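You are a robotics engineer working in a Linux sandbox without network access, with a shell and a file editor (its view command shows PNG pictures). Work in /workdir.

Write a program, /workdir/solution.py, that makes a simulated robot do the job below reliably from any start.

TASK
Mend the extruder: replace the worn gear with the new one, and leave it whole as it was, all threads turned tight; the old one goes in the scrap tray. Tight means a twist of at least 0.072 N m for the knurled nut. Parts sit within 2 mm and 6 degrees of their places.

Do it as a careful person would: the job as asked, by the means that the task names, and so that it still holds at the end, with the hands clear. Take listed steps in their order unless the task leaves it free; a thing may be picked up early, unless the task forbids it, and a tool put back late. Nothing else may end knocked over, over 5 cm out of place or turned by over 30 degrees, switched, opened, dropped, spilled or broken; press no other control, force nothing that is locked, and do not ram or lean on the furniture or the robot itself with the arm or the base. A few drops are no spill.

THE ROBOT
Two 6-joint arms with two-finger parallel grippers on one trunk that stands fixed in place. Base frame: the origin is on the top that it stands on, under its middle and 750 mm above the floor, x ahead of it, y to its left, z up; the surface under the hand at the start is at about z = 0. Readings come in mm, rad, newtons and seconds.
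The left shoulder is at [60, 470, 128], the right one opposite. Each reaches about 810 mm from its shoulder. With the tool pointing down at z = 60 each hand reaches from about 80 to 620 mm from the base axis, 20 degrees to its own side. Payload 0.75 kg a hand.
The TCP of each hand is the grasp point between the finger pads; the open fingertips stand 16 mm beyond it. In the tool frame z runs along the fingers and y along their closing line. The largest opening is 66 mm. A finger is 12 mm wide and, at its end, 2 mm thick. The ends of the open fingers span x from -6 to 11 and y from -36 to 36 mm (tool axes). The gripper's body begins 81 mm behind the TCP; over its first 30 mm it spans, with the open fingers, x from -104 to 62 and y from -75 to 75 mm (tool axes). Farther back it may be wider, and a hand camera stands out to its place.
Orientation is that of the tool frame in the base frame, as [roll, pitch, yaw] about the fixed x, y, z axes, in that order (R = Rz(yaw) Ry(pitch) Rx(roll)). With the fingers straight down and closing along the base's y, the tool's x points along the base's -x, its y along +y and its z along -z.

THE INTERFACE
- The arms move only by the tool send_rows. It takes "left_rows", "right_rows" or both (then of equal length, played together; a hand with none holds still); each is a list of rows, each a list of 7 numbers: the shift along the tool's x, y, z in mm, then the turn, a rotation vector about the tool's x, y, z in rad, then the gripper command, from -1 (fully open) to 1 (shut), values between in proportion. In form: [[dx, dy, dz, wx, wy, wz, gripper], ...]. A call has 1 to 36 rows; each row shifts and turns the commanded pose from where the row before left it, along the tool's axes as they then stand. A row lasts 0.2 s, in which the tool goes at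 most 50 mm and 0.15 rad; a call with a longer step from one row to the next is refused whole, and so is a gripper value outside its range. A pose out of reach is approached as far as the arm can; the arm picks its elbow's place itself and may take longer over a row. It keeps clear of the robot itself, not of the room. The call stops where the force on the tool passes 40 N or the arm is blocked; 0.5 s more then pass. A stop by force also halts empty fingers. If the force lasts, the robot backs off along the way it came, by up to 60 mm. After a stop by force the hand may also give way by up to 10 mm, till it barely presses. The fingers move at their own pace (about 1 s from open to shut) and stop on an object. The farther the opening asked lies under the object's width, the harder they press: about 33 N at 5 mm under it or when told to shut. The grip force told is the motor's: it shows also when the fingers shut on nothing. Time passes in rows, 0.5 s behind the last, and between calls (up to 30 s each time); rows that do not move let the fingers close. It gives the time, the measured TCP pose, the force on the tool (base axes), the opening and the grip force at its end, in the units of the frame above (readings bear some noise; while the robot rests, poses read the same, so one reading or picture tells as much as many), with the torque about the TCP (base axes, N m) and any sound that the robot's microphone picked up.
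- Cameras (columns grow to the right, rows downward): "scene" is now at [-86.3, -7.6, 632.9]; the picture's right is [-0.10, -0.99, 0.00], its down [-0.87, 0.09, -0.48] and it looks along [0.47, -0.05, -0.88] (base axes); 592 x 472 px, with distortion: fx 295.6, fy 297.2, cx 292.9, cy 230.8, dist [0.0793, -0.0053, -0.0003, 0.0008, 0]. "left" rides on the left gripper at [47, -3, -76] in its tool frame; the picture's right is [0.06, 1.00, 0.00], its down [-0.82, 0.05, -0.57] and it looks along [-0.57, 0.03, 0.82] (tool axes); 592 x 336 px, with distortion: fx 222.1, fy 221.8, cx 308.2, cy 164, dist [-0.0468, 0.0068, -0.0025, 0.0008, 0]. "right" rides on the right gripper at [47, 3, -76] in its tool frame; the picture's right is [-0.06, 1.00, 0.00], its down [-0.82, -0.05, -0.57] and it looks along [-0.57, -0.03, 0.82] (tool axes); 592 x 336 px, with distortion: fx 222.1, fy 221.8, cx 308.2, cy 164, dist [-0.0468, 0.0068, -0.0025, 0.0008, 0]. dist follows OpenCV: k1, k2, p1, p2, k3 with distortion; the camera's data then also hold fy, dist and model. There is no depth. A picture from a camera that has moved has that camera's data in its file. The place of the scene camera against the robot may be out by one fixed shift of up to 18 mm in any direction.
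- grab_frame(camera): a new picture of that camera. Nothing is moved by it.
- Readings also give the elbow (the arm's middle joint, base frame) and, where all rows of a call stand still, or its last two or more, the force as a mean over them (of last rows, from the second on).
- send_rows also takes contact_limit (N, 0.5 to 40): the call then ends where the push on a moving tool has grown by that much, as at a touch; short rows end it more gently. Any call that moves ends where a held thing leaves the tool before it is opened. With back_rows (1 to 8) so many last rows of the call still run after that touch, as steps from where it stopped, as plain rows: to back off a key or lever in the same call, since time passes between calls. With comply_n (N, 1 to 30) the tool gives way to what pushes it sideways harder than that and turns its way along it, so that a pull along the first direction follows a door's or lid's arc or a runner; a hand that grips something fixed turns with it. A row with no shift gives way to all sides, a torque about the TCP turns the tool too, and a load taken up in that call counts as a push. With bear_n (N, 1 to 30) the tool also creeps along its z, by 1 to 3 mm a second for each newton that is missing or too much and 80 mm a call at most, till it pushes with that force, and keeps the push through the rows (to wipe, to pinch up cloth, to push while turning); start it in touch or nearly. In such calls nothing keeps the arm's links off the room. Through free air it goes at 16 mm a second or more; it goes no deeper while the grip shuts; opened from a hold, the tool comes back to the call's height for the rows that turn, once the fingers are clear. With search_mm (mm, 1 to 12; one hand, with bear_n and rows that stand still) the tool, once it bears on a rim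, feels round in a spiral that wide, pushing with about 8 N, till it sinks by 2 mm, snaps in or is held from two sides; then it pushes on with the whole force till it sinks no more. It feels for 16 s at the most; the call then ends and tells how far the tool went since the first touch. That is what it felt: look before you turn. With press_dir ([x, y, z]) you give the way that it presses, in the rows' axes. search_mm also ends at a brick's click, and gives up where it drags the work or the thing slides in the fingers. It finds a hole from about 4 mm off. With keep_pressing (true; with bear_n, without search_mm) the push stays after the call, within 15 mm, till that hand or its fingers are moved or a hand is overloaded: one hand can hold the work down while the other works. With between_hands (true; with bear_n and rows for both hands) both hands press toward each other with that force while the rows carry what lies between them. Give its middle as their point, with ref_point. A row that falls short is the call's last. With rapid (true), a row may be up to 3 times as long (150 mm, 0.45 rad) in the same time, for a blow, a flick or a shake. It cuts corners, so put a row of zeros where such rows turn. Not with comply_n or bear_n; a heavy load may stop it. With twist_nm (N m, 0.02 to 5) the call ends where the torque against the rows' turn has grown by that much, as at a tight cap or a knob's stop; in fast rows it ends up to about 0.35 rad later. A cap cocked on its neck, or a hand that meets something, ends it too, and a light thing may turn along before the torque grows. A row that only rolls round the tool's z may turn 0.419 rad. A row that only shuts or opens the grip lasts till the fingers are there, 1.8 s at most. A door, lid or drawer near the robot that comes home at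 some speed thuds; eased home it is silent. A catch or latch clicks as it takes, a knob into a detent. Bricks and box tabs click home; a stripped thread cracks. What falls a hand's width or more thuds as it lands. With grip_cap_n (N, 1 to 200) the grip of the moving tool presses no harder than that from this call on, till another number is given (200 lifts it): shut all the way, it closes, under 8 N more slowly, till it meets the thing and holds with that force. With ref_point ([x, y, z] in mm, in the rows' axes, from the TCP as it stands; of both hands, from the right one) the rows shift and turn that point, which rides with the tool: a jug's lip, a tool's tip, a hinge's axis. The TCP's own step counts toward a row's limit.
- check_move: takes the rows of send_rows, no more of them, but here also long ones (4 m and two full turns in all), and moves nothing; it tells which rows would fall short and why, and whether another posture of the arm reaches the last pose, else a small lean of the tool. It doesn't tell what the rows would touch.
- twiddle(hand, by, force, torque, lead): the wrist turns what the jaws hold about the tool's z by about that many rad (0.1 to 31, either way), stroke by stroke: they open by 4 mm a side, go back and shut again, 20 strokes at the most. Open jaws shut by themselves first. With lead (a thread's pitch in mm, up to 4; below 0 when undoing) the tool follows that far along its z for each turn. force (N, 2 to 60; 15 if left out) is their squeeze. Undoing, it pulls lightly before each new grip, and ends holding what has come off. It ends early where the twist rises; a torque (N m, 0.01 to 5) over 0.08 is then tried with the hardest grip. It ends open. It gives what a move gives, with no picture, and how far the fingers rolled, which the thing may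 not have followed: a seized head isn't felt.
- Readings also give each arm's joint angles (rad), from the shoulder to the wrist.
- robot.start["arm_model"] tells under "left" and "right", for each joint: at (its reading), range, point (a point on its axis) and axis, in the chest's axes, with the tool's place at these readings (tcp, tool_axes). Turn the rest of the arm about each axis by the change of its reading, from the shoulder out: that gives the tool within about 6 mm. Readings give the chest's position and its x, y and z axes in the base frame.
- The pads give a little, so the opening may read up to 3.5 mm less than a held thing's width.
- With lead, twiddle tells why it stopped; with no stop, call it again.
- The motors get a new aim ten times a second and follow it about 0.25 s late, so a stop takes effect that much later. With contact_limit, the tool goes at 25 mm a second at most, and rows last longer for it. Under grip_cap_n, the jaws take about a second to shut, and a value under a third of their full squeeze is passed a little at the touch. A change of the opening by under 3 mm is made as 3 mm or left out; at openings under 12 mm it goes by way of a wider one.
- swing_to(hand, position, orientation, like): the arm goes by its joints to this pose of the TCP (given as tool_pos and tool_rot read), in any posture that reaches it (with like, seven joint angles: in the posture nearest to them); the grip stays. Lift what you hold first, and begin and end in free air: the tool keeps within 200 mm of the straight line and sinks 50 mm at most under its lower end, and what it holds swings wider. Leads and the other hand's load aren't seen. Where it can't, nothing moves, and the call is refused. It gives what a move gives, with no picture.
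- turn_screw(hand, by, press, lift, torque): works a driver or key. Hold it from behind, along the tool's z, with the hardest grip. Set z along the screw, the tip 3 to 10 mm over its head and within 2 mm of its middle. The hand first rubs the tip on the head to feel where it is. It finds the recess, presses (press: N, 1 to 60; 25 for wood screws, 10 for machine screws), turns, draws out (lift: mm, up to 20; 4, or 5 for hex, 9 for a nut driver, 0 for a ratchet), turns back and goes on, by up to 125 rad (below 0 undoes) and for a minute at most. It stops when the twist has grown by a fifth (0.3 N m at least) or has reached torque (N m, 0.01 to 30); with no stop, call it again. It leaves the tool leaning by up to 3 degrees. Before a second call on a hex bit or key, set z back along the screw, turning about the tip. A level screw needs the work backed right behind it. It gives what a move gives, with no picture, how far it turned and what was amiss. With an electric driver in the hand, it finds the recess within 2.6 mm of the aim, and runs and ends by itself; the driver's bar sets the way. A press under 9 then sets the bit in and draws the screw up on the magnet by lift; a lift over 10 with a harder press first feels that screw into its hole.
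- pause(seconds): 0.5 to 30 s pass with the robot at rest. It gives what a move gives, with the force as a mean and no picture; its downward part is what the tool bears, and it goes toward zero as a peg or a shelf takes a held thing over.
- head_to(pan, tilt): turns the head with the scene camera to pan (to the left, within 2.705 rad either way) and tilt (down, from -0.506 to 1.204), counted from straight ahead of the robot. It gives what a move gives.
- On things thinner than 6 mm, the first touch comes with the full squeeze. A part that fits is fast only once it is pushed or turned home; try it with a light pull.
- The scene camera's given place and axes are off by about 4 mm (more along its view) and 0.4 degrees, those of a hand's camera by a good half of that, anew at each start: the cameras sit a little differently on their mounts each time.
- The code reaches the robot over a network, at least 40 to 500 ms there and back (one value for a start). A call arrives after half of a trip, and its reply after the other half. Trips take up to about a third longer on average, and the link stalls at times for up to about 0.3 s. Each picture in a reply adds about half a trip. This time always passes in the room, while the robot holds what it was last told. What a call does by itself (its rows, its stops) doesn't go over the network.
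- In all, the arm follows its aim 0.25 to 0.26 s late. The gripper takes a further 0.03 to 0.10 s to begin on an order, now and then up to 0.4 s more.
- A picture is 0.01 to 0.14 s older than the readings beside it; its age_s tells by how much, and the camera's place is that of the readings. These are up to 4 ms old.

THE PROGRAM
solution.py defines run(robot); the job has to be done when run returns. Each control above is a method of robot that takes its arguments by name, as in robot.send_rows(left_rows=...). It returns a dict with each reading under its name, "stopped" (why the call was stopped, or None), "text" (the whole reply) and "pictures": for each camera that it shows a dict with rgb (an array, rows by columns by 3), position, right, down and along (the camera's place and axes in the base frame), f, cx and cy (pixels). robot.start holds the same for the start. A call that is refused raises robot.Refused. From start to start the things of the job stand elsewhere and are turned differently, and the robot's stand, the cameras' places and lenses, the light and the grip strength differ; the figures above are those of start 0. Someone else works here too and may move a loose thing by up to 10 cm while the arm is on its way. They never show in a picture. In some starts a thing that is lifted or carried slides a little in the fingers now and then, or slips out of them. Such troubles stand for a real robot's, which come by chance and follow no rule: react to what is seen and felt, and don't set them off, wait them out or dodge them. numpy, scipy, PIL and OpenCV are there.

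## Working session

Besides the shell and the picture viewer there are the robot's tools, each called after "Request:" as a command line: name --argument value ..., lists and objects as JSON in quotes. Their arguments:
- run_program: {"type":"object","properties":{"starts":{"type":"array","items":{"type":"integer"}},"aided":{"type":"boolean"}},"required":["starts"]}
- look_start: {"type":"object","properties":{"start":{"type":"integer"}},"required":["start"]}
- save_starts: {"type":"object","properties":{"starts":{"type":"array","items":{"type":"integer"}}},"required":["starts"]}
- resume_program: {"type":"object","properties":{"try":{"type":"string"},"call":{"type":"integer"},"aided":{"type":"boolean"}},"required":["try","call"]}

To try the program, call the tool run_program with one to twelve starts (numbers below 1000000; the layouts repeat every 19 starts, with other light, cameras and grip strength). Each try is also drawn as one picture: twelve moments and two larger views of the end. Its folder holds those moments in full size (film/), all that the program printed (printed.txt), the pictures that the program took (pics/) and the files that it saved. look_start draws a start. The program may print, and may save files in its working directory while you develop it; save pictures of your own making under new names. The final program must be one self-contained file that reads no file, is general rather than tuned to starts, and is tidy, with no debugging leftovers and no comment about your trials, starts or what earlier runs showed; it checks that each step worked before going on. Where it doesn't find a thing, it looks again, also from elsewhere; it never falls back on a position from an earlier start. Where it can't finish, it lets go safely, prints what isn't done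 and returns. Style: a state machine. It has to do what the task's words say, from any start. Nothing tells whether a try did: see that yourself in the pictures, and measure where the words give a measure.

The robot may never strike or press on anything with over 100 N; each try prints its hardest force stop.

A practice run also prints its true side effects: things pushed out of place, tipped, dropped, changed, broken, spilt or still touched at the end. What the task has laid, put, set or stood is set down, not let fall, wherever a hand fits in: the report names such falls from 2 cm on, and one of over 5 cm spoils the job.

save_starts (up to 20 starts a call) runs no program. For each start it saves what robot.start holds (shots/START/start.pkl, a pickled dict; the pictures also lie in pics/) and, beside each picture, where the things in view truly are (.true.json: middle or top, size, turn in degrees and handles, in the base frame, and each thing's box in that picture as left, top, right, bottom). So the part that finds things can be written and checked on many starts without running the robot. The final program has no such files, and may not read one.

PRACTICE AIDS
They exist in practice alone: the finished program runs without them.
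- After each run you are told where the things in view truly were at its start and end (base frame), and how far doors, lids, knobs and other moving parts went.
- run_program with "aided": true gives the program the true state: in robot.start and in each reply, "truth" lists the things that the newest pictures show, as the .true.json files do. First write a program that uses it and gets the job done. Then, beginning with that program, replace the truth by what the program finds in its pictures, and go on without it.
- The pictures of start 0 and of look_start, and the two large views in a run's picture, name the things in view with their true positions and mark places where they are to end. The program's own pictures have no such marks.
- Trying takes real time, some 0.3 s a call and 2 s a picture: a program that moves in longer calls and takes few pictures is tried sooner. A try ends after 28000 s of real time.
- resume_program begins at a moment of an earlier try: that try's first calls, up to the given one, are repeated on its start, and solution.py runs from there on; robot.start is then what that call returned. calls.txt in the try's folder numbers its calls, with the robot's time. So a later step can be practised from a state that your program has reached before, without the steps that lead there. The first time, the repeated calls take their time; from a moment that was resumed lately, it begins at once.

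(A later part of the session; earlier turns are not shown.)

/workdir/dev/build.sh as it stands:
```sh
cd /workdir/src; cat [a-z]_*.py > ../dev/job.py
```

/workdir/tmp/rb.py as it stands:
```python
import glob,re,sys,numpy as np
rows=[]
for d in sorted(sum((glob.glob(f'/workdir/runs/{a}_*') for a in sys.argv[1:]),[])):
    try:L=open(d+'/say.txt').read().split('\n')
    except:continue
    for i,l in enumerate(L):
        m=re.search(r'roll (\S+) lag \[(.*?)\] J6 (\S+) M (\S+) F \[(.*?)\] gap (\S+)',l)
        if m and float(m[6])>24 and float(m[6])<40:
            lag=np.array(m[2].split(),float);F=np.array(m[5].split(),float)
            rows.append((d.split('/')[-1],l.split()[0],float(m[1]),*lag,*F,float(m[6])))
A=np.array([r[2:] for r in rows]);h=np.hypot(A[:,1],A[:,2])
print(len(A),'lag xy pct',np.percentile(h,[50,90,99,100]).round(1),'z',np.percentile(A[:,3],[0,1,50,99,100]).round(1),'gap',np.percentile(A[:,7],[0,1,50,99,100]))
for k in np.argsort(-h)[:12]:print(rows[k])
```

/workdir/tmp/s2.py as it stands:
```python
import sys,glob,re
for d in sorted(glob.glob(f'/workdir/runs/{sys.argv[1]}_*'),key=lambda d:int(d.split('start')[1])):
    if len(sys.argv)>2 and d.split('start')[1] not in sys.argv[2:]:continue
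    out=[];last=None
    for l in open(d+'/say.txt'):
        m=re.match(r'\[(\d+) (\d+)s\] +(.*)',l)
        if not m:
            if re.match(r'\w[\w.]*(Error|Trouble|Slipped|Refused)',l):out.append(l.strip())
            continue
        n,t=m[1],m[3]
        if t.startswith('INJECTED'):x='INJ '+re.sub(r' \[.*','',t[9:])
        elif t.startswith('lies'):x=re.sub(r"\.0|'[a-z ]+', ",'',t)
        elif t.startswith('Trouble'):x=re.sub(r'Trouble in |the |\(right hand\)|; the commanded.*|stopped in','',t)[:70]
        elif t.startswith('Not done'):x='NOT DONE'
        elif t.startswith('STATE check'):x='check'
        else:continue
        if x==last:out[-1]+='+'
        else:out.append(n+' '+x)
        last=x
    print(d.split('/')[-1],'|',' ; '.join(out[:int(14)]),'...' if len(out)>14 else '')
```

```bash
cd /workdir; sed -n 1700,2057p dev/job.py
```

```text
    def keep_down(self):
        self.left.bear(turn([0, 0, self.holding[1]]) @ [2, 0, -22])

    def release_post(self):
        self.left.back_off(20)
        self.left.go(hand([170, 50, 170], self.holding[1]))
        self.holding = None

    def pull_off(self, yaw):
        """Pulls the worn gear off its shaft: steadily, and if the pads slip first, with ever sharper tugs."""
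        arm, gear = self.right, self.worn
        self.grasp(gear, yaw)
        arm.sounds = ''
        for _ in range(10):
            if not arm.glide(1, 1, 30) or 'pop' in arm.sounds or arm.force[2] > -LIGHT:
                break
        is_free = 'pop' in arm.sounds or arm.force[2] > -LIGHT
        arm.relax()
        if is_free and self.draw_off(gear, 2 * LIGHT if 'pop' in arm.sounds else LIGHT):
            return
        for length in (60, 110, 145):
            self.keep_down()
            self.grasp(gear, yaw, 6)
            try:
                arm.tug(length, 55)
            except Slipped:
                if 'pop' in arm.sounds:
                    raise
            else:
                gear.mounted = False
                return
        raise Trouble('the worn gear does not come off')

    # ---- nuts

    def stroke(self, nut, sense, force, longest=np.inf, **options):
        """Turns the nut by one stroke of the wrist (sense 1 is clockwise), and keeps hold.

        With the hardest grip the hand also bears down, so that the extruder does not turn along.
        Returns the angle, or None if the twist among the options ended the stroke.
        """
        arm = self.right
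        low, span = arm.sweep(self.at_seat(nut, 0)[:3, 3])
        start, span = low + span * (sense > 0), min(span, longest)

        def grip(up=0.0, heading=start):
            return self.at_seat(nut, heading - yaw_of(self.frame), nut.lift + up)

        arm.open(STROKE_GAP)
        here = arm.aimed()
        if apart(here[:3, 3], grip()[:3, 3]) < 5 and here[2, 3] < grip(6)[2, 3]:
            self.inspect(lambda: grip(3, yaw_of(here)))
            arm.settle(grip(3, yaw_of(here)), 1.5)
            arm.roll(arm.unwound(arm.aimed()) - start)
        else:
            self.inspect(lambda: grip(28))
            arm.settle(grip(14), 1.2)
        arm.settle(grip(), 0.7, 5)
        arm.shut(nut.width, force)
        if force == HARD:
            arm.load(STEADYING)
        is_stopped = arm.roll(sense * span, **options)
        if arm.push.any():
            arm.load(np.zeros(3))
        if is_stopped:
            return None
        nut.lift = float(np.clip(nut.lift - sense * span * THREAD_PITCH / (2 * np.pi), 0, THREAD_LENGTH))
        return span

    def holds_twist(self, nut):
        """Turns the seated nut on with the hardest grip. True if it has stood the twist twice."""
        for twist in TIGHT_TWISTS:
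            if all(self.stroke(nut, 1, HARD, 1.5, pace=0.06, twist_nm=twist) is None for _ in range(2)):
                return True
        return False

    # ---- states

    def stand_clear(self):
        for arm in self.arms:
            T = arm.aimed()
            arm.go(hand([min(T[0, 3] - 50, 230), T[1, 3], max(T[2, 3], 200)], yaw_of(T)))
            self.stand_back(arm)

    def locate(self):
        self.set_frame(self.find_large('extruder', self.extruder_shapes(), 70, 500, 3500))
        self.first_view = self.first_view or self.bench_view()

    def measure(self):
        guess = self.frame
        self.stand_back(self.left)
        self.set_frame(self.survey(self.right, self.extruder_shape(), guess, 80))
        self.first_yaw = yaw_of(self.frame)
        self.scene_error += (guess - self.frame)[:3, 3] * [1, 1, 0]

    def measure_tray(self):
        guess = self.find_large('scrap tray', [SCRAP_SHAPE], 15, 5000, 14000)
        self.stand_back(self.right)
        self.scrap = self.survey(self.left, SCRAP_SHAPE, guess, 20)

    def search(self):
        part = self.missing()[0]
        if part.place is not None and apart(part.place, self.frame[:3, 3]) < 50:
            self.stand_back(self.left)
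            self.right.open(WIDEST)
            lift = self.lift_seen(part)
            if lift is not None:
                return part.mount(lift)
        for arm in self.arms:
            arm.open(WIDEST)
        for p in self.likely_places(part):
            arm = self.arm_for(p)
            lookout = self.viewpoint(arm, p, CRUISE)
            if lookout is None:
                continue
            arm.travel(lookout)
            view = arm.look()
            T = self.recognise([view], part, self.leads(view, part, p), LIKE_ENOUGH - 0.1)
            if T is not None:
                self.identify(part, T, arm)
                if part.pose is not None:
                    return
                self.dead_ends.append(app(T, part.middle))
                if part.place is None:
                    return part.lose(T, False)
        self.dead_ends, part.is_upset = [], True
        raise Trouble(f'the {part.name} is nowhere to be seen')

    def rescue(self):
        """Stands a part that lies awkwardly on a free place, or brings it nearer to standing."""
        part = self.awkward()[0]
        arm = self.arm_for(part.pose[:3, 3])
        self.stand_both_back()
        places = self.free_places(part, self.roomy_side(), [arm])
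        self.pick_up(arm, part)
        self.put_down(arm, places)

    def put_away(self):
        for arm in self.arms:
            part = arm.part
            if part:
                part.is_upset = True
                self.stand_both_back()
                self.put_down(arm, self.free_places(part, self.roomy_side(), [arm]))

    def take_off_nut(self):
        arm, nut = self.right, next(nut for nut in self.nuts if nut.mounted)
        self.stand_both_back()
        places = self.free_places(nut, self.frame[:3, 3], [arm])
        turns = nut.lift / THREAD_PITCH
        while turns < 2 * THREAD_LENGTH / THREAD_PITCH:
            turns += self.stroke(nut, -1, SOFT if turns else HARD) / (2 * np.pi)
            if turns > THREAD_LENGTH / THREAD_PITCH + 0.5:
                arm.back_off(STROKE_GAP)
                self.grasp(nut, self.best_yaw(nut))
                if self.draw_off(nut):
                    return self.put_down(arm, places)
        raise Trouble('a nut does not come off')

    def take_off_cover(self):
        self.stand_both_back()
        places = self.free_places(self.cover, self.frame[:3, 3], [self.right])
        angle = self.plan_hold(np.radians(np.arange(-90, 91, 7.5)))[0]
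        self.grasp(self.cover, max(self.cover.yaws, key=lambda yaw: self.swivel_room(yaw, angle)))
        if angle:
            self.swivel(angle)
        if not self.draw_off(self.cover):
            raise Trouble('the cover does not come off')
        self.put_down(self.right, places)

    def take_off_gear(self):
        arm, gear = self.right, self.worn
        self.stand_back(self.left)
        self.inspect(lambda: self.at_seat(gear, self.best_yaw(gear), 55))
        self.stand_back(arm)
        places = self.free_places(gear, np.array([190, 0]), self.arms)
        _, stud, heading, yaw = self.plan_hold([0.0])
        self.hold_down(stud, heading)
        self.pull_off(yaw)
        self.release_post()
        self.stand_back(self.left)
        self.put_down(arm, places)

    def scrap_gear(self):
        self.fetch(self.left, self.worn)
        self.sight_tray()
        self.put_down(self.left, [app(self.scrap, [x, y, TRAY_FLOOR]) for x, y in ((0, 0), *square(15, 0))])

    def fit_gear(self):
        arm, gear = self.right, self.new
        self.fetch(arm, gear)
        arm.sounds = ''
        self.slide_on(gear, self.best_yaw(gear) + yaw_of(hand([0, 0, 0], 0) @ arm.hold))
        arm.back_off(gear.width + 10)

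    def press_gear(self):
        gear = self.new
        try:
            self.press(gear, 37)
        finally:
            if 'snap' in self.right.sounds:
                gear.lift, gear.tight = 0.0, True
        if not gear.tight:
            raise Trouble('the new gear does not click home')

    def fit_cover(self):
        arm, cover = self.right, self.cover
        angle = wrap(self.first_yaw + DRAG - yaw_of(self.frame))
        self.fetch(arm, cover, room_later=lambda yaw: self.swivel_room(yaw, angle))
        self.slide_on(cover, 0.0)
        if abs(angle) > 2 * DRAG:
            self.swivel(angle)
        arm.back_off(cover.width + 10)

    def press_cover(self):
        self.right.sounds = ''
        self.press(self.cover, 14)
        self.cover.lift = 0.0
        self.take_stock()

    def fit_nut(self):
        arm, nut = self.right, next(nut for nut in self.nuts if not nut.mounted)
        self.fetch(arm, nut)
        low, span = arm.sweep(self.at_seat(nut, 0)[:3, 3])
        self.slide_on(nut, low + span - yaw_of(self.frame) + yaw_of(hand([0, 0, 0], 0) @ arm.hold))
        nut.lift = THREAD_LENGTH
        arm.roll(span, grip_cap_n=SOFT)
        arm.relax()
        arm.open(STROKE_GAP)

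    def screw_down(self):
        arm, nut = self.right, next(nut for nut in self.nuts if nut.mounted and not nut.tight)
        turns = 0
        while turns < 2 * THREAD_LENGTH / THREAD_PITCH:
            force, pace = (SOFT, 0.4) if nut.lift > 1.5 else (FIRM, 0.16)
            angle = self.stroke(nut, 1, force, pace=pace, twist_nm=SEATED_TWIST)
            turns += (angle or np.pi) / (2 * np.pi)
            if angle is None and self.holds_twist(nut):
                arm.load(STEADYING)
                arm.roll(NIP, 0.06)
                nut.lift, nut.tight = 0.0, True
                return arm.back_off(STROKE_GAP)
        raise Trouble('a nut does not get tight')

    def take_stock(self):
        """Makes sure that the topmost parts are on the extruder, and sees how high they sit."""
        self.right.open(WIDEST)
        for part in self.topmost():
            if part is self.new and part.tight:
                continue
            lift = self.lift_seen(part)
            if lift is None:
                part.lose(self.pose_of(part))
            elif lift > 2 or not part.tight:
                part.mount(lift)
                part.tight = False

    def check(self):
        self.take_stock()
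        self.stand_back(self.right)
        self.sight_tray()
        self.left.open(WIDEST)
        self.spot(self.left, self.worn)
        self.stand_back(self.left)
        self.checked = all(nut.tight for nut in self.nuts) and self.is_scrapped()

    def free_hands(self):
        """Lets go of all that is fast, and lifts both hands clear."""
        for arm in self.arms:
            part = arm.part
            if arm.has_lost_part():
                arm.part = None
                part.lose(arm.tool() @ arm.hold)
            if arm is self.left and self.holding:
                self.release_post()
            elif arm.tool()[2, 3] < CRUISE and (not arm.part or part.mounted):
                arm.back_off(max(arm.gap, 20) + 8 if arm.command == 1 else arm.gap)
            else:
                arm.relax()
                arm.travel(hand([*arm.aimed()[:2, 3], max(arm.aimed()[2, 3], CRUISE)], yaw_of(arm.aimed())))

    def recover(self):
        self.free_hands()
        if self.right.surveyed:
            self.stand_back(self.left)
            try:
                self.inspect(lambda: self.right.facing(app(self.frame, [0, 0, CRUISE + 25])))
            except Trouble:
                self.locate()
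            self.put_away()
            if not self.missing():
                self.stand_back(self.left)
                self.take_stock()
        else:
            self.frame = None

    def give_up(self):
        for action in (self.free_hands, self.put_away):
            with suppress(*self.mishaps):
                action()
        for arm in self.arms:
            if arm.part:
                with suppress(*self.mishaps):
                    arm.glide(-250, 3)
                with suppress(*self.mishaps):
                    arm.back_off(arm.gap + 12)
            with suppress(*self.mishaps):
                self.stand_back(arm)
        goals = {'the worn gear is not in the scrap tray': self.scrap is not None and self.is_scrapped(),
                 'the new gear is not home': self.new.tight,
                 'the cover is not back on': self.new.mounted and self.cover.mounted,
                 'the nuts are not both tight': all(nut.tight for nut in self.nuts),
                 'the last check is not passed': self.checked}
        print('Not done:', '; '.join(goal for goal, is_met in goals.items() if not is_met))

    # ---- the state machine

    def next_state(self):
        """The first step that is still to be done, or None."""
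        nuts_on = [nut for nut in self.nuts if nut.mounted]
        steps = ((self.locate, lambda: self.frame is None),
                 (self.measure, lambda: not self.right.surveyed),
                 (self.measure_tray, lambda: self.scrap is None),
                 (self.search, self.missing),
                 (self.rescue, self.awkward),
                 (self.take_off_nut, lambda: self.worn.mounted and nuts_on),
                 (self.take_off_cover, lambda: self.worn.mounted and self.cover.mounted),
                 (self.take_off_gear, lambda: self.worn.mounted),
                 (self.scrap_gear, lambda: not self.is_scrapped()),
                 (self.fit_gear, lambda: not self.new.mounted),
                 (self.press_gear, lambda: not self.new.tight),
                 (self.fit_cover, lambda: not self.cover.mounted),
                 (self.press_cover, lambda: self.cover.lift and not nuts_on),
                 (self.screw_down, lambda: any(not nut.tight for nut in nuts_on)),
                 (self.fit_nut, lambda: len(nuts_on) < len(self.nuts)),
                 (self.check, lambda: not self.checked))
        return next((state for state, is_due in steps if is_due()), None)

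    def step(self, state):
        """Runs a state. Returns the next one, or None when the job has ended."""
        name = state.__name__
        self.visits[name] += 1
        if self.visits[name] > MOST_VISITS or self.troubles[name] >= MOST_TROUBLES:
            return self.give_up()
        try:
            state()
        except self.mishaps as trouble:
            print(f'Trouble in {name}: {trouble}')
            self.troubles[name] += 1
            return self.recover
        return self.next_state()


def run(robot):
    job = Job(robot)
    state = job.stand_clear
    while state:
        state = job.step(state)
```

```bash
cd /workdir; sh dev/build.sh; python3 tmp/smoke.py; cp tmp/probe_harness.py solution.py; cat tmp/hh2.py
```

```text
undefined set()
attrs set()
unused {'__init__', 'run'}
long lines []
import glob,re,sys,numpy as np
for d in sorted(sum((glob.glob(f'/workdir/runs/{a}_*') for a in sys.argv[1:]),[])):
    try:L=open(d+'/say.txt').read().split('\n')
    except:continue
    st=None;seq=[];h=fz=np.nan;res=[]
    for l in L:
        m=re.search(r'STATE (\w+)',l)
        if m:
            if seq and st=='fit_nut':res.append(seq)
            st=m[1];seq=[];f0=None
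        m=re.search(r'hold v\d+ \S+ \[(.*?)\] \[(.*?)\]',l)
        if m:h=float(m[1].split()[2]);pitch=float(m[2].split()[1])
        m=re.search(r'glance v\d+ \S+ \S+ \[(.*?)\]',l)
        if m:
            f=np.array(m[1].split(),float);fz=f[2]
            if seq and f0 is not None:seq.append('d%.1f'%np.hypot(*(f-f0)[:2]))
            f0=f
        m=re.search(r'glide (\S+) (\w+) lag .* z (\S+) Fz',l)
        if m and st=='fit_nut' and float(m[1])<0 and float(m[3])>60:seq.append(('%.1f(%.1f,%.0f)' if m[1]=='-7' else 'F%.1f')%((float(m[3])-h-fz,h,pitch) if m[1]=='-7' else float(m[3])-h-fz))
    if any(len(s)>2 for s in res):print(d.split('/')[-1],' || '.join(' '.join(s) for s in res))
```

Request:
run_program --starts '[123,80,73,118,61,120]' --aided true

```text
start 123: the program ran to its end; ended at 1993 s after 1245 calls; force stops 0; side effects: none; picture: runs/051_start123/film.png
truly, at the start (base frame, mm): extruder middle [83.0, -139.0, 46.0], turned -95.0 degrees; extruder cover middle [83.0, -139.0, 77.0], turned -95.0 degrees; new gear middle [202.0, 48.0, 13.0], turned -92.0 degrees; knurled nut middle [69.0, -123.0, 89.0], turned -95.0 degrees; knurled nut middle [97.0, -156.0, 89.0], turned -95.0 degrees; scrap top [221.0, 174.0, 4.0], turned -69.0 degrees; leaflet middle [376.0, -215.0, 169.0], turned -90.0 degrees; soldering iron middle [325.0, -440.0, 39.0], turned -90.0 degrees; cell charger test button middle [330.0, 440.0, 25.0], slid to -0.0 (shut 0.0, open 3.0); cell charger middle [400.0, 440.0, 17.0], turned -90.0 degrees; iron rest middle [300.0, -440.0, 24.0], turned -90.0 degrees; soldering iron cord middle [306.0, -378.0, 6.0]; bench power supply volts dial middle [399.0, 272.0, 75.0], turned to 0.0 degrees (shut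 0.0, open 180.0); reflow hot plate start button middle [252.0, 575.0, 28.0], slid to -0.0 (shut 0.0, open 3.0); bench power supply power switch middle [403.0, 290.0, 28.0], turned to -7.0 degrees (shut -7.0, open 7.0); rough bracket middle [220.0, 520.0, 21.0], turned -90.0 degrees
truly, at the end (base frame, mm): extruder middle [88.0, -145.0, 46.0], turned -105.0 degrees; extruder cover middle [88.0, -145.0, 77.0], turned -105.0 degrees; new gear middle [88.0, -145.0, 63.0], turned -43.0 degrees; knurled nut middle [77.0, -126.0, 89.0], turned 22.0 degrees; knurled nut middle [99.0, -163.0, 89.0], turned 177.0 degrees; worn gear middle [220.0, 175.0, 13.0], turned 19.0 degrees; scrap top [222.0, 173.0, 4.0], turned -69.0 degrees; battery cell middle [220.0, 325.0, 9.0], turned 0.0 degrees; battery cell middle [210.0, 290.0, 9.0], turned 0.0 degrees; pasted board middle [225.0, 400.0, 6.0], turned -86.0 degrees; spares tray middle [200.0, -7.0, 5.0], turned -92.0 degrees; test fan middle [319.0, 240.0, 42.0], turned to 0.0 degrees (shut 0.0, open 360.0); cell charger test button middle [330.0, 440.0, 25.0], slid to -0.0 (shut 0.0, open 3.0); bench power supply volts dial middle [399.0, 272.0, 75.0], turned to 0.0 degrees (shut 0.0, open 180.0); scrap tray middle [222.0, 173.0, 10.0], turned -69.0 degrees; rough bracket middle [220.0, 520.0, 21.0], turned -90.0 degrees
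truly, parts that move: cell charger test button slides from 0 (shut) to 3 (open) mm: -0 at the start, -0 to -0 on the way, -0 at the end; bench power supply volts dial turns from 0 (shut) to 180 (open) degrees: 0 at the start, 0 to 0 on the way, 0 at the end; reflow hot plate start button slides from 0 (shut) to 3 (open) mm: -0 at the start, -0 to -0 on the way, -0 at the end; bench power supply power switch turns from -7 (shut) to 7 (open) degrees: -7 at the start, -7 to -7 on the way, -7 at the end; test fan turns from 0 (shut) to 360 (open) degrees: 0 at the start, 0 to 0 on the way, 0 at the end; bench power supply output button slides from 0 (shut) to 3 (open) mm: -0 at the start, -0 to -0 on the way, -0 at the end; insert press knob slides from 0 (shut) to 75 (open) mm: -0 at the start, -0 to -0 on the way, -0 at the end

start 80: the program ran to its end; ended at 1582 s after 978 calls; force stops 0; side effects: none; picture: runs/051_start80/film.png
truly, at the start (base frame, mm): extruder middle [48.0, -234.0, 46.0], turned -87.0 degrees; extruder cover middle [48.0, -234.0, 77.0], turned -87.0 degrees; new gear middle [201.0, 40.0, 13.0], turned -103.0 degrees; knurled nut middle [32.0, -219.0, 89.0], turned -87.0 degrees; knurled nut middle [65.0, -248.0, 89.0], turned -87.0 degrees; scrap top [233.0, 211.0, 4.0], turned -88.0 degrees; cell charger test button middle [330.0, 440.0, 25.0], slid to -0.0 (shut 0.0, open 3.0); cell charger middle [400.0, 440.0, 17.0], turned -90.0 degrees; bench power supply volts dial middle [399.0, 272.0, 75.0], turned to 0.0 degrees (shut 0.0, open 180.0); bench power supply power switch middle [403.0, 290.0, 28.0], turned to -7.0 degrees (shut -7.0, open 7.0); rough bracket middle [220.0, 520.0, 21.0], turned -90.0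 degrees; pasted board middle [225.0, 400.0, 6.0], turned -86.0 degrees; test fan middle [319.0, 240.0, 42.0], turned to 0.0 degrees (shut 0.0, open 360.0); soldering iron middle [325.0, -440.0, 39.0], turned -90.0 degrees; soldering station power switch middle [457.0, -422.0, 68.0], turned to -7.0 degrees (shut -7.0, open 7.0); bench power supply output button middle [405.0, 198.0, 85.0], slid to -0.0 (shut 0.0, open 3.0)
truly, at the end (base frame, mm): extruder middle [47.0, -234.0, 46.0], turned -94.0 degrees; extruder cover middle [47.0, -234.0, 77.0], turned -94.0 degrees; knurled nut middle [33.0, -218.0, 89.0], turned -134.0 degrees; knurled nut middle [61.0, -251.0, 89.0], turned -136.0 degrees; worn gear middle [218.0, 226.0, 13.0], turned 47.0 degrees; scrap top [234.0, 211.0, 4.0], turned -88.0 degrees; battery cell middle [220.0, 325.0, 9.0], turned 0.0 degrees; battery cell middle [210.0, 290.0, 9.0], turned 0.0 degrees; pasted board middle [225.0, 400.0, 6.0], turned -86.0 degrees; test fan middle [319.0, 240.0, 42.0], turned to 0.0 degrees (shut 0.0, open 360.0); scrap tray middle [234.0, 211.0, 10.0], turned -88.0 degrees; bench power supply volts dial middle [399.0, 272.0, 75.0], turned to 0.0 degrees (shut 0.0, open 180.0); rough bracket middle [220.0, 520.0, 21.0], turned -90.0 degrees; bench power supply power switch middle [403.0, 290.0, 28.0], turned to -7.0 degrees (shut -7.0, open 7.0); spares tray middle [189.0, -13.0, 5.0], turned -103.0 degrees; cell charger middle [400.0, 440.0, 17.0], turned -90.0 degrees
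truly, parts that move: cell charger test button slides from 0 (shut) to 3 (open) mm: -0 at the start, -0 to -0 on the way, -0 at the end; bench power supply volts dial turns from 0 (shut) to 180 (open) degrees: 0 at the start, 0 to 0 on the way, 0 at the end; bench power supply power switch turns from -7 (shut) to 7 (open) degrees: -7 at the start, -7 to -7 on the way, -7 at the end; test fan turns from 0 (shut) to 360 (open) degrees: 0 at the start, 0 to 0 on the way, 0 at the end; soldering station power switch turns from -7 (shut) to 7 (open) degrees: -7 at the start, -7 to -7 on the way, -7 at the end; bench power supply output button slides from 0 (shut) to 3 (open) mm: -0 at the start, -0 to -0 on the way, -0 at the end; insert press knob slides from 0 (shut) to 75 (open) mm: -0 at the start, -0 to -0 on the way, -0 at the end; fume extractor power switch turns from -7 (shut) to 7 (open) degrees: -7 at the start, -7 to -7 on the way, -7 at the end

start 73: the program ran to its end; ended at 1430 s after 1008 calls; force stops 0; side effects: none; picture: runs/051_start73/film.png
truly, at the start (base frame, mm): extruder middle [190.0, -201.0, 46.0], turned -139.0 degrees; extruder cover middle [190.0, -201.0, 77.0], turned -139.0 degrees; new gear middle [227.0, 46.0, 13.0], turned -86.0 degrees; knurled nut middle [191.0, -179.0, 89.0], turned -139.0 degrees; knurled nut middle [188.0, -223.0, 89.0], turned -139.0 degrees; scrap top [207.0, 175.0, 4.0], turned -79.0 degrees; leaflet middle [376.0, -215.0, 169.0], turned -90.0 degrees; soldering iron middle [325.0, -440.0, 39.0], turned -90.0 degrees; cell charger test button middle [330.0, 440.0, 25.0], slid to -0.0 (shut 0.0, open 3.0); cell charger middle [400.0, 440.0, 17.0], turned -90.0 degrees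; bench power supply volts dial middle [399.0, 272.0, 75.0], turned to 0.0 degrees (shut 0.0, open 180.0); soldering iron cord middle [306.0, -378.0, 6.0]; iron rest middle [300.0, -440.0, 24.0], turned -90.0 degrees; reflow hot plate start button middle [252.0, 575.0, 28.0], slid to -0.0 (shut 0.0, open 3.0); bench power supply power switch middle [403.0, 290.0, 28.0], turned to -7.0 degrees (shut -7.0, open 7.0); rough bracket middle [220.0, 520.0, 21.0], turned -90.0 degrees
truly, at the end (base frame, mm): extruder middle [191.0, -206.0, 46.0], turned -144.0 degrees; extruder cover middle [191.0, -206.0, 77.0], turned -144.0 degrees; knurled nut middle [195.0, -184.0, 89.0], turned 152.0 degrees; knurled nut middle [188.0, -228.0, 89.0], turned 107.0 degrees; worn gear middle [209.0, 174.0, 13.0], turned -143.0 degrees; scrap top [207.0, 175.0, 4.0], turned -79.0 degrees; leaflet middle [376.0, -215.0, 169.0], turned -90.0 degrees; battery cell middle [220.0, 325.0, 9.0], turned 0.0 degrees; battery cell middle [210.0, 290.0, 9.0], turned 0.0 degrees; pasted board middle [225.0, 400.0, 6.0], turned -86.0 degrees; test fan middle [319.0, 240.0, 42.0], turned to 0.0 degrees (shut 0.0, open 360.0); spares tray middle [231.0, -8.0, 5.0], turned -86.0 degrees; cell charger test button middle [330.0, 440.0, 25.0], slid to -0.0 (shut 0.0, open 3.0); bench power supply volts dial middle [399.0, 272.0, 75.0], turned to 0.0 degrees (shut 0.0, open 180.0); scrap tray middle [207.0, 175.0, 10.0], turned -79.0 degrees; soldering iron cord middle [306.0, -378.0, 6.0]
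truly, parts that move: cell charger test button slides from 0 (shut) to 3 (open) mm: -0 at the start, -0 to -0 on the way, -0 at the end; bench power supply volts dial turns from 0 (shut) to 180 (open) degrees: 0 at the start, 0 to 0 on the way, 0 at the end; reflow hot plate start button slides from 0 (shut) to 3 (open) mm: -0 at the start, -0 to -0 on the way, -0 at the end; bench power supply power switch turns from -7 (shut) to 7 (open) degrees: -7 at the start, -7 to -7 on the way, -7 at the end; test fan turns from 0 (shut) to 360 (open) degrees: 0 at the start, 0 to 0 on the way, 0 at the end; bench power supply output button slides from 0 (shut) to 3 (open) mm: -0 at the start, -0 to -0 on the way, -0 at the end; insert press knob slides from 0 (shut) to 75 (open) mm: -0 at the start, -0 to -0 on the way, -0 at the end

start 118: the program ran to its end; ended at 1539 s after 1011 calls; force stops 0; side effects: none; picture: runs/051_start118/film.png
truly, at the start (base frame, mm): extruder middle [48.0, -234.0, 46.0], turned -87.0 degrees; extruder cover middle [48.0, -234.0, 77.0], turned -87.0 degrees; new gear middle [201.0, 40.0, 13.0], turned -103.0 degrees; knurled nut middle [32.0, -219.0, 89.0], turned -87.0 degrees; knurled nut middle [65.0, -248.0, 89.0], turned -87.0 degrees; scrap top [233.0, 211.0, 4.0], turned -88.0 degrees; insert press knob middle [416.0, 30.0, 230.0], slid to -0.0 (shut 0.0, open 75.0); soldering station power switch middle [457.0, -422.0, 68.0], turned to -7.0 degrees (shut -7.0, open 7.0); leaflet middle [376.0, -215.0, 169.0], turned -90.0 degrees; spares tray middle [189.0, -13.0, 5.0], turned -103.0 degrees; soldering iron middle [325.0, -440.0, 39.0], turned -90.0 degrees; bench power supply output button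 middle [405.0, 198.0, 85.0], slid to -0.0 (shut 0.0, open 3.0); iron rest middle [300.0, -440.0, 24.0], turned -90.0 degrees; soldering iron cord middle [306.0, -378.0, 6.0]; tip cleaner middle [440.0, -550.0, 20.0], turned -90.0 degrees; test fan middle [319.0, 240.0, 42.0], turned to 0.0 degrees (shut 0.0, open 360.0)
truly, at the end (base frame, mm): extruder middle [54.0, -235.0, 46.0], turned -91.0 degrees; extruder cover middle [54.0, -235.0, 77.0], turned -91.0 degrees; knurled nut middle [39.0, -220.0, 89.0], turned -97.0 degrees; knurled nut middle [69.0, -251.0, 89.0], turned -162.0 degrees; worn gear middle [217.0, 225.0, 13.0], turned 89.0 degrees; scrap top [234.0, 211.0, 4.0], turned -88.0 degrees; battery cell middle [220.0, 325.0, 9.0], turned 0.0 degrees; battery cell middle [210.0, 290.0, 9.0], turned 0.0 degrees; pasted board middle [225.0, 400.0, 6.0], turned -86.0 degrees; test fan middle [319.0, 240.0, 42.0], turned to 0.0 degrees (shut 0.0, open 360.0); scrap tray middle [234.0, 211.0, 10.0], turned -88.0 degrees; cell charger test button middle [330.0, 440.0, 25.0], slid to -0.0 (shut 0.0, open 3.0); bench power supply volts dial middle [399.0, 272.0, 75.0], turned to 0.0 degrees (shut 0.0, open 180.0); rough bracket middle [220.0, 520.0, 21.0], turned -90.0 degrees; bench power supply power switch middle [403.0, 290.0, 28.0], turned to -7.0 degrees (shut -7.0, open 7.0); bench power supply output button middle [405.0, 198.0, 85.0], slid to -0.0 (shut 0.0, open 3.0)
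truly, parts that move: insert press knob slides from 0 (shut) to 75 (open) mm: -0 at the start, -0 to -0 on the way, -0 at the end; soldering station power switch turns from -7 (shut) to 7 (open) degrees: -7 at the start, -7 to -7 on the way, -7 at the end; bench power supply output button slides from 0 (shut) to 3 (open) mm: -0 at the start, -0 to -0 on the way, -0 at the end; test fan turns from 0 (shut) to 360 (open) degrees: 0 at the start, 0 to 0 on the way, 0 at the end; cell charger test button slides from 0 (shut) to 3 (open) mm: -0 at the start, -0 to -0 on the way, -0 at the end; bench power supply volts dial turns from 0 (shut) to 180 (open) degrees: 0 at the start, 0 to 0 on the way, 0 at the end; bench power supply power switch turns from -7 (shut) to 7 (open) degrees: -7 at the start, -7 to -7 on the way, -7 at the end

start 61: the program ran to its end; ended at 1336 s after 1001 calls; force stops 0; side effects: none; picture: runs/051_start61/film.png
truly, at the start (base frame, mm): extruder middle [48.0, -234.0, 46.0], turned -87.0 degrees; extruder cover middle [48.0, -234.0, 77.0], turned -87.0 degrees; new gear middle [201.0, 40.0, 13.0], turned -103.0 degrees; knurled nut middle [32.0, -219.0, 89.0], turned -87.0 degrees; knurled nut middle [65.0, -248.0, 89.0], turned -87.0 degrees; scrap top [233.0, 211.0, 4.0], turned -88.0 degrees; leaflet middle [376.0, -215.0, 169.0], turned -90.0 degrees; cell charger test button middle [330.0, 440.0, 25.0], slid to -0.0 (shut 0.0, open 3.0); soldering iron middle [325.0, -440.0, 39.0], turned -90.0 degrees; cell charger middle [400.0, 440.0, 17.0], turned -90.0 degrees; soldering iron cord middle [306.0, -378.0, 6.0]; bench power supply volts dial middle [399.0, 272.0, 75.0], turned to 0.0 degrees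 (shut 0.0, open 180.0); iron rest middle [300.0, -440.0, 24.0], turned -90.0 degrees; reflow hot plate start button middle [252.0, 575.0, 28.0], slid to -0.0 (shut 0.0, open 3.0); bench power supply power switch middle [403.0, 290.0, 28.0], turned to -7.0 degrees (shut -7.0, open 7.0); rough bracket middle [220.0, 520.0, 21.0], turned -90.0 degrees
truly, at the end (base frame, mm): extruder middle [54.0, -237.0, 46.0], turned -90.0 degrees; extruder cover middle [54.0, -237.0, 77.0], turned -89.0 degrees; knurled nut middle [39.0, -222.0, 89.0], turned -40.0 degrees; knurled nut middle [70.0, -253.0, 89.0], turned -124.0 degrees; worn gear middle [218.0, 225.0, 13.0], turned 56.0 degrees; scrap top [234.0, 211.0, 4.0], turned -88.0 degrees; battery cell middle [220.0, 325.0, 9.0], turned 0.0 degrees; battery cell middle [210.0, 290.0, 9.0], turned 0.0 degrees; pasted board middle [225.0, 400.0, 6.0], turned -86.0 degrees; test fan middle [319.0, 240.0, 42.0], turned to 0.0 degrees (shut 0.0, open 360.0); scrap tray middle [234.0, 211.0, 10.0], turned -88.0 degrees; cell charger test button middle [330.0, 440.0, 25.0], slid to -0.0 (shut 0.0, open 3.0); bench power supply volts dial middle [399.0, 272.0, 75.0], turned to 0.0 degrees (shut 0.0, open 180.0); rough bracket middle [220.0, 520.0, 21.0], turned -90.0 degrees; bench power supply power switch middle [403.0, 290.0, 28.0], turned to -7.0 degrees (shut -7.0, open 7.0); bench power supply output button middle [405.0, 198.0, 85.0], slid to -0.0 (shut 0.0, open 3.0)
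truly, parts that move: cell charger test button slides from 0 (shut) to 3 (open) mm: -0 at the start, -0 to -0 on the way, -0 at the end; bench power supply volts dial turns from 0 (shut) to 180 (open) degrees: 0 at the start, 0 to 0 on the way, 0 at the end; reflow hot plate start button slides from 0 (shut) to 3 (open) mm: -0 at the start, -0 to -0 on the way, -0 at the end; bench power supply power switch turns from -7 (shut) to 7 (open) degrees: -7 at the start, -7 to -7 on the way, -7 at the end; test fan turns from 0 (shut) to 360 (open) degrees: 0 at the start, 0 to 0 on the way, 0 at the end; bench power supply output button slides from 0 (shut) to 3 (open) mm: -0 at the start, -0 to -0 on the way, -0 at the end; insert press knob slides from 0 (shut) to 75 (open) mm: -0 at the start, -0 to -0 on the way, -0 at the end

start 120: the program ran to its end; ended at 1368 s after 1007 calls; force stops 0; side effects: none; picture: runs/051_start120/film.png
truly, at the start (base frame, mm): extruder middle [95.0, -159.0, 46.0], turned -140.0 degrees; extruder cover middle [95.0, -159.0, 77.0], turned -140.0 degrees; new gear middle [234.0, 55.0, 13.0], turned -95.0 degrees; knurled nut middle [97.0, -137.0, 89.0], turned -140.0 degrees; knurled nut middle [93.0, -181.0, 89.0], turned -140.0 degrees; scrap top [181.0, 197.0, 4.0], turned -109.0 degrees; soldering station power switch middle [457.0, -422.0, 68.0], turned to -7.0 degrees (shut -7.0, open 7.0); cell charger test button middle [330.0, 440.0, 25.0], slid to -0.0 (shut 0.0, open 3.0); soldering iron middle [325.0, -440.0, 39.0], turned -90.0 degrees; cell charger middle [400.0, 440.0, 17.0], turned -90.0 degrees; bench power supply volts dial middle [399.0, 272.0, 75.0], turned to 0.0 degrees (shut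 0.0, open 180.0); leaflet middle [376.0, -215.0, 169.0], turned -90.0 degrees; tip cleaner middle [440.0, -550.0, 20.0], turned -90.0 degrees; iron rest middle [300.0, -440.0, 24.0], turned -90.0 degrees; soldering iron cord middle [306.0, -378.0, 6.0]; reflow hot plate start button middle [252.0, 575.0, 28.0], slid to -0.0 (shut 0.0, open 3.0)
truly, at the end (base frame, mm): extruder middle [97.0, -159.0, 46.0], turned -139.0 degrees; extruder cover middle [97.0, -159.0, 77.0], turned -138.0 degrees; knurled nut middle [98.0, -137.0, 89.0], turned -36.0 degrees; knurled nut middle [95.0, -181.0, 89.0], turned -156.0 degrees; worn gear middle [181.0, 198.0, 13.0], turned 12.0 degrees; scrap top [181.0, 197.0, 4.0], turned -109.0 degrees; battery cell middle [220.0, 325.0, 9.0], turned 0.0 degrees; battery cell middle [210.0, 290.0, 9.0], turned 0.0 degrees; pasted board middle [225.0, 400.0, 6.0], turned -86.0 degrees; test fan middle [319.0, 240.0, 42.0], turned to 0.0 degrees (shut 0.0, open 360.0); spares tray middle [229.0, 0.0, 5.0], turned -95.0 degrees; scrap tray middle [181.0, 197.0, 10.0], turned -109.0 degrees; cell charger test button middle [330.0, 440.0, 25.0], slid to -0.0 (shut 0.0, open 3.0); bench power supply volts dial middle [399.0, 272.0, 75.0], turned to 0.0 degrees (shut 0.0, open 180.0); rough bracket middle [220.0, 520.0, 21.0], turned -90.0 degrees; bench power supply power switch middle [403.0, 290.0, 28.0], turned to -7.0 degrees (shut -7.0, open 7.0)
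truly, parts that move: soldering station power switch turns from -7 (shut) to 7 (open) degrees: -7 at the start, -7 to -7 on the way, -7 at the end; cell charger test button slides from 0 (shut) to 3 (open) mm: -0 at the start, -0 to -0 on the way, -0 at the end; bench power supply volts dial turns from 0 (shut) to 180 (open) degrees: 0 at the start, 0 to 0 on the way, 0 at the end; reflow hot plate start button slides from 0 (shut) to 3 (open) mm: -0 at the start, -0 to -0 on the way, -0 at the end; bench power supply power switch turns from -7 (shut) to 7 (open) degrees: -7 at the start, -7 to -7 on the way, -7 at the end; test fan turns from 0 (shut) to 360 (open) degrees: 0 at the start, 0 to 0 on the way, 0 at the end; bench power supply output button slides from 0 (shut) to 3 (open) mm: -0 at the start, -0 to -0 on the way, -0 at the end; insert press knob slides from 0 (shut) to 75 (open) mm: -0 at the start, -0 to -0 on the way, -0 at the end
```

```bash
cd /workdir; cp tmp/solution_047.py solution.py; python3 tmp/s2.py 051; grep -h -i "crack" runs/051_*/say.txt | head; grep -H "Trouble" runs/051_*/printed.txt runs/051_*/say.txt | cut -c1-200 | head -30; grep -H PROBE runs/051_*/say.txt | cut -c1-420
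```

```text
051_start61 | 908 check 
051_start73 | 909 check 
051_start80 | 516 fit_cover: cover is not where it was ; 882 check 
051_start118 | 165 take_off_nut: knurled nut has slipped out ; 917 check 
051_start120 | 909 check 
051_start123 | 1151 check 
runs/051_start118/say.txt:[165 267s] Trouble in take_off_nut: the knurled nut has slipped out
runs/051_start80/say.txt:[516 841s] Trouble in fit_cover: the cover is not where it was
runs/051_start118/say.txt:[968 1499s] PROBE free [0.04, 0.06, 0.04, 0.06] (moment, J6 torque, nut deg) [(0.11, np.float64(0.222), 1.0), (0.18, np.float64(0.328), 1.0), (0.22, np.float64(0.27), 2.0), (0.14, np.float64(0.255), 3.0), (0.2, np.float64(0.232), 5.0), (0.13, np.float64(0.189), 5.0), (0.18, np.float64(0.271), 6.0), (0.19, np.float64(0.187), 8.0), (0.19, np.float64(0.27), 10.0)]
runs/051_start118/say.txt:[1006 1532s] PROBE free [0.03, 0.08, 0.05, 0.07] (moment, J6 torque, nut deg) [(0.07, np.float64(0.192), 0.0), (0.16, np.float64(0.171), 0.0), (0.17, np.float64(0.298), 0.0), (0.18, np.float64(0.322), 0.0), (0.2, np.float64(0.298), 2.0), (0.2, np.float64(0.283), 3.0), (0.21, np.float64(0.279), 3.0), (0.22, np.float64(0.242), 3.0), (0.24, np.float64(0.31), 3.0)]
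runs/051_start120/say.txt:[960 1328s] PROBE free [0.02, 0.01, 0.02, 0.04] (moment, J6 torque, nut deg) [(0.25, np.float64(0.281), 0.0), (0.24, np.float64(0.244), 0.0), (0.22, np.float64(0.271), 0.0), (0.24, np.float64(0.255), 0.0), (0.21, np.float64(0.297), 1.0), (0.21, np.float64(0.258), 1.0), (0.16, np.float64(0.281), 1.0), (0.18, np.float64(0.273), 1.0), (0.18, np.float64(0.298), 1.0)]
runs/051_start120/say.txt:[1002 1363s] PROBE free [0.04, 0.06, 0.06, 0.02] (moment, J6 torque, nut deg) [(0.2, np.float64(0.156), 0.0), (0.17, np.float64(0.22), 0.0), (0.12, np.float64(0.24), 0.0), (0.18, np.float64(0.274), 0.0), (0.24, np.float64(0.254), 0.0), (0.15, np.float64(0.276), 0.0), (0.28, np.float64(0.272), 1.0), (0.33, np.float64(0.39), 1.0), (0.22, np.float64(0.297), 2.0)]
runs/051_start123/say.txt:[1200 1942s] PROBE free [0.05, 0.05, 0.04, 0.02] (moment, J6 torque, nut deg) [(0.13, np.float64(0.055), 1.0), (0.07, np.float64(0.103), 1.0), (0.16, np.float64(0.104), 2.0), (0.11, np.float64(0.135), 3.0), (0.15, np.float64(0.101), 5.0), (0.15, np.float64(0.117), 6.0), (0.17, np.float64(0.134), 7.0), (0.18, np.float64(0.175), 9.0), (0.15, np.float64(0.188), 10.0)]
runs/051_start123/say.txt:[1240 1986s] PROBE free [-0.02, 0.01, 0.05, 0.04] (moment, J6 torque, nut deg) [(0.22, np.float64(0.119), 0.0), (0.26, np.float64(0.14), 1.0), (0.27, np.float64(0.081), 2.0), (0.23, np.float64(0.117), 2.0), (0.28, np.float64(0.169), 3.0), (0.27, np.float64(0.179), 4.0), (0.28, np.float64(0.082), 4.0), (0.29, np.float64(0.189), 5.0), (0.17, np.float64(0.153), 5.0)]
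runs/051_start61/say.txt:[956 1300s] PROBE free [0.05, 0.05, 0.07, 0.04] (moment, J6 torque, nut deg) [(0.17, np.float64(0.134), 0.0), (0.2, np.float64(0.147), 0.0), (0.19, np.float64(0.077), 0.0), (0.23, np.float64(0.139), 1.0), (0.21, np.float64(0.159), 1.0), (0.17, np.float64(0.1), 1.0), (0.27, np.float64(0.264), 1.0), (0.27, np.float64(0.149), 2.0), (0.29, np.float64(0.184), 3.0)]
runs/051_start61/say.txt:[996 1331s] PROBE free [0.05, 0.07, 0.04, 0.0] (moment, J6 torque, nut deg) [(0.16, np.float64(0.127), 0.0), (0.21, np.float64(0.213), 0.0), (0.24, np.float64(0.137), 0.0), (0.23, np.float64(0.196), 0.0), (0.21, np.float64(0.19), 1.0), (0.27, np.float64(0.06), 1.0), (0.24, np.float64(0.194), 1.0), (0.28, np.float64(0.178), 2.0), (0.28, np.float64(0.149), 2.0)]
runs/051_start73/say.txt:[962 1388s] PROBE free [0.04, 0.03, 0.04, 0.03] (moment, J6 torque, nut deg) [(0.15, np.float64(0.114), 1.0), (0.14, np.float64(0.152), 1.0), (0.18, np.float64(0.098), 2.0), (0.18, np.float64(0.16), 3.0), (0.15, np.float64(0.146), 4.0), (0.17, np.float64(0.171), 6.0), (0.16, np.float64(0.158), 7.0), (0.17, np.float64(0.111), 9.0), (0.2, np.float64(0.147), 10.0)]
runs/051_start73/say.txt:[1003 1424s] PROBE free [0.02, 0.07, 0.07, 0.06] (moment, J6 torque, nut deg) [(0.19, np.float64(0.085), 0.0), (0.18, np.float64(0.118), 1.0), (0.21, np.float64(0.058), 1.0), (0.16, np.float64(0.094), 1.0), (0.21, np.float64(0.096), 1.0), (0.22, np.float64(0.085), 1.0), (0.2, np.float64(0.104), 1.0), (0.23, np.float64(0.084), 1.0), (0.25, np.float64(0.093), 1.0)]
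runs/051_start80/say.txt:[933 1534s] PROBE free [0.01, 0.05, 0.03, 0.07] (moment, J6 torque, nut deg) [(0.15, np.float64(0.194), 0.0), (0.17, np.float64(0.23), 0.0), (0.17, np.float64(0.237), 1.0), (0.17, np.float64(0.201), 2.0), (0.19, np.float64(0.232), 2.0), (0.2, np.float64(0.225), 3.0), (0.24, np.float64(0.223), 4.0), (0.22, np.float64(0.19), 5.0), (0.2, np.float64(0.203), 6.0)]
runs/051_start80/say.txt:[973 1575s] PROBE free [0.06, 0.05, 0.02, -0.01] (moment, J6 torque, nut deg) [(0.22, np.float64(0.266), 0.0), (0.13, np.float64(0.305), 0.0), (0.17, np.float64(0.252), 1.0), (0.17, np.float64(0.271), 1.0), (0.21, np.float64(0.257), 2.0), (0.17, np.float64(0.25), 3.0), (0.17, np.float64(0.24), 3.0), (0.07, np.float64(0.237), 3.0), (0.2, np.float64(0.281), 4.0)]
```

```bash
cd /workdir; sed -i "s/m\[1\]=='-7'/m[1] in('-7','-7.6')/g" tmp/hh2.py; python3 tmp/hh2.py 051; python3 tmp/rb.py 051 | tail -20
```

```text
051_start118 90.4(20.6,0) d0.2 86.4(20.8,0) F86.4 || 91.1(21.1,-0) d0.0 86.7(21.1,0) F86.7
051_start120 90.4(20.5,-1) d0.3 86.3(20.5,-1) F86.3 || 90.9(20.7,-1) d0.1 89.5(20.9,-1) d0.2 86.1(20.8,-1) F86.0
051_start123 90.9(20.8,-1) d0.3 87.2(20.5,-1) F87.1 || 92.2(20.2,-1) d0.3 88.1(19.9,-1) F88.1
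051_start61 91.1(21.6,-1) d0.4 86.7(21.6,-1) F86.9 || 91.6(21.0,-1) d0.5 87.5(21.0,-1) F87.6
051_start73 90.9(19.5,-1) d0.3 86.5(19.4,0) F86.4 || 89.6(22.3,0) d0.3 89.4(22.2,0) d0.5 85.2(22.2,0) F85.2
051_start80 91.6(21.8,-2) d0.1 86.6(22.2,-2) F86.5 || 94.0(18.1,-3) d0.3 89.5(17.9,-3) F89.5
237 lag xy pct [1.1 2.1 3.3 4.6] z [-4.1 -3.6  0.1  2.4  2.9] gap [34.5   34.5   34.8   35.464 35.5  ]
('051_start73', '[675', -5.53, np.float64(3.18), np.float64(3.32), np.float64(-0.27), np.float64(0.5), np.float64(0.0), np.float64(-0.1), 34.5)
('051_start61', '[250', 5.53, np.float64(-0.62), np.float64(-3.86), np.float64(-0.62), np.float64(0.7), np.float64(1.7), np.float64(-0.1), 34.8)
('051_start61', '[826', -5.53, np.float64(-1.47), np.float64(-3.04), np.float64(0.23), np.float64(0.1), np.float64(1.6), np.float64(0.2), 34.8)
('051_start73', '[643', -5.53, np.float64(1.79), np.float64(2.73), np.float64(0.26), np.float64(-1.3), np.float64(-2.0), np.float64(0.1), 34.5)
('051_start123', '[1090', -2.51, np.float64(0.67), np.float64(-3.03), np.float64(-1.31), np.float64(0.2), np.float64(-0.5), np.float64(0.1), 35.3)
('051_start118', '[681', -5.52, np.float64(2.19), np.float64(-1.54), np.float64(0.02), np.float64(-0.9), np.float64(2.4), np.float64(1.3), 34.8)
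('051_start123', '[120', 5.53, np.float64(1.37), np.float64(2.3), np.float64(0.93), np.float64(-0.9), np.float64(-1.7), np.float64(-0.1), 34.8)
('051_start73', '[843', -5.53, np.float64(-0.95), np.float64(2.49), np.float64(1.72), np.float64(-1.1), np.float64(-1.0), np.float64(0.5), 34.8)
('051_start61', '[723', -5.53, np.float64(-0.08), np.float64(2.63), np.float64(-0.12), np.float64(-0.6), np.float64(-0.2), np.float64(-1.7), 35.1)
('051_start73', '[813', -5.53, np.float64(-1.67), np.float64(-2.02), np.float64(-1.09), np.float64(2.0), np.float64(3.9), np.float64(-0.5), 34.5)
('051_start123', '[1058', -2.51, np.float64(-0.6), np.float64(-2.51), np.float64(-0.47), np.float64(0.6), np.float64(4.4), np.float64(0.3), 34.8)
('051_start123', '[988', -2.51, np.float64(-1.11), np.float64(-2.31), np.float64(0.21), np.float64(0.0), np.float64(1.9), np.float64(-0.1), 34.8)
```

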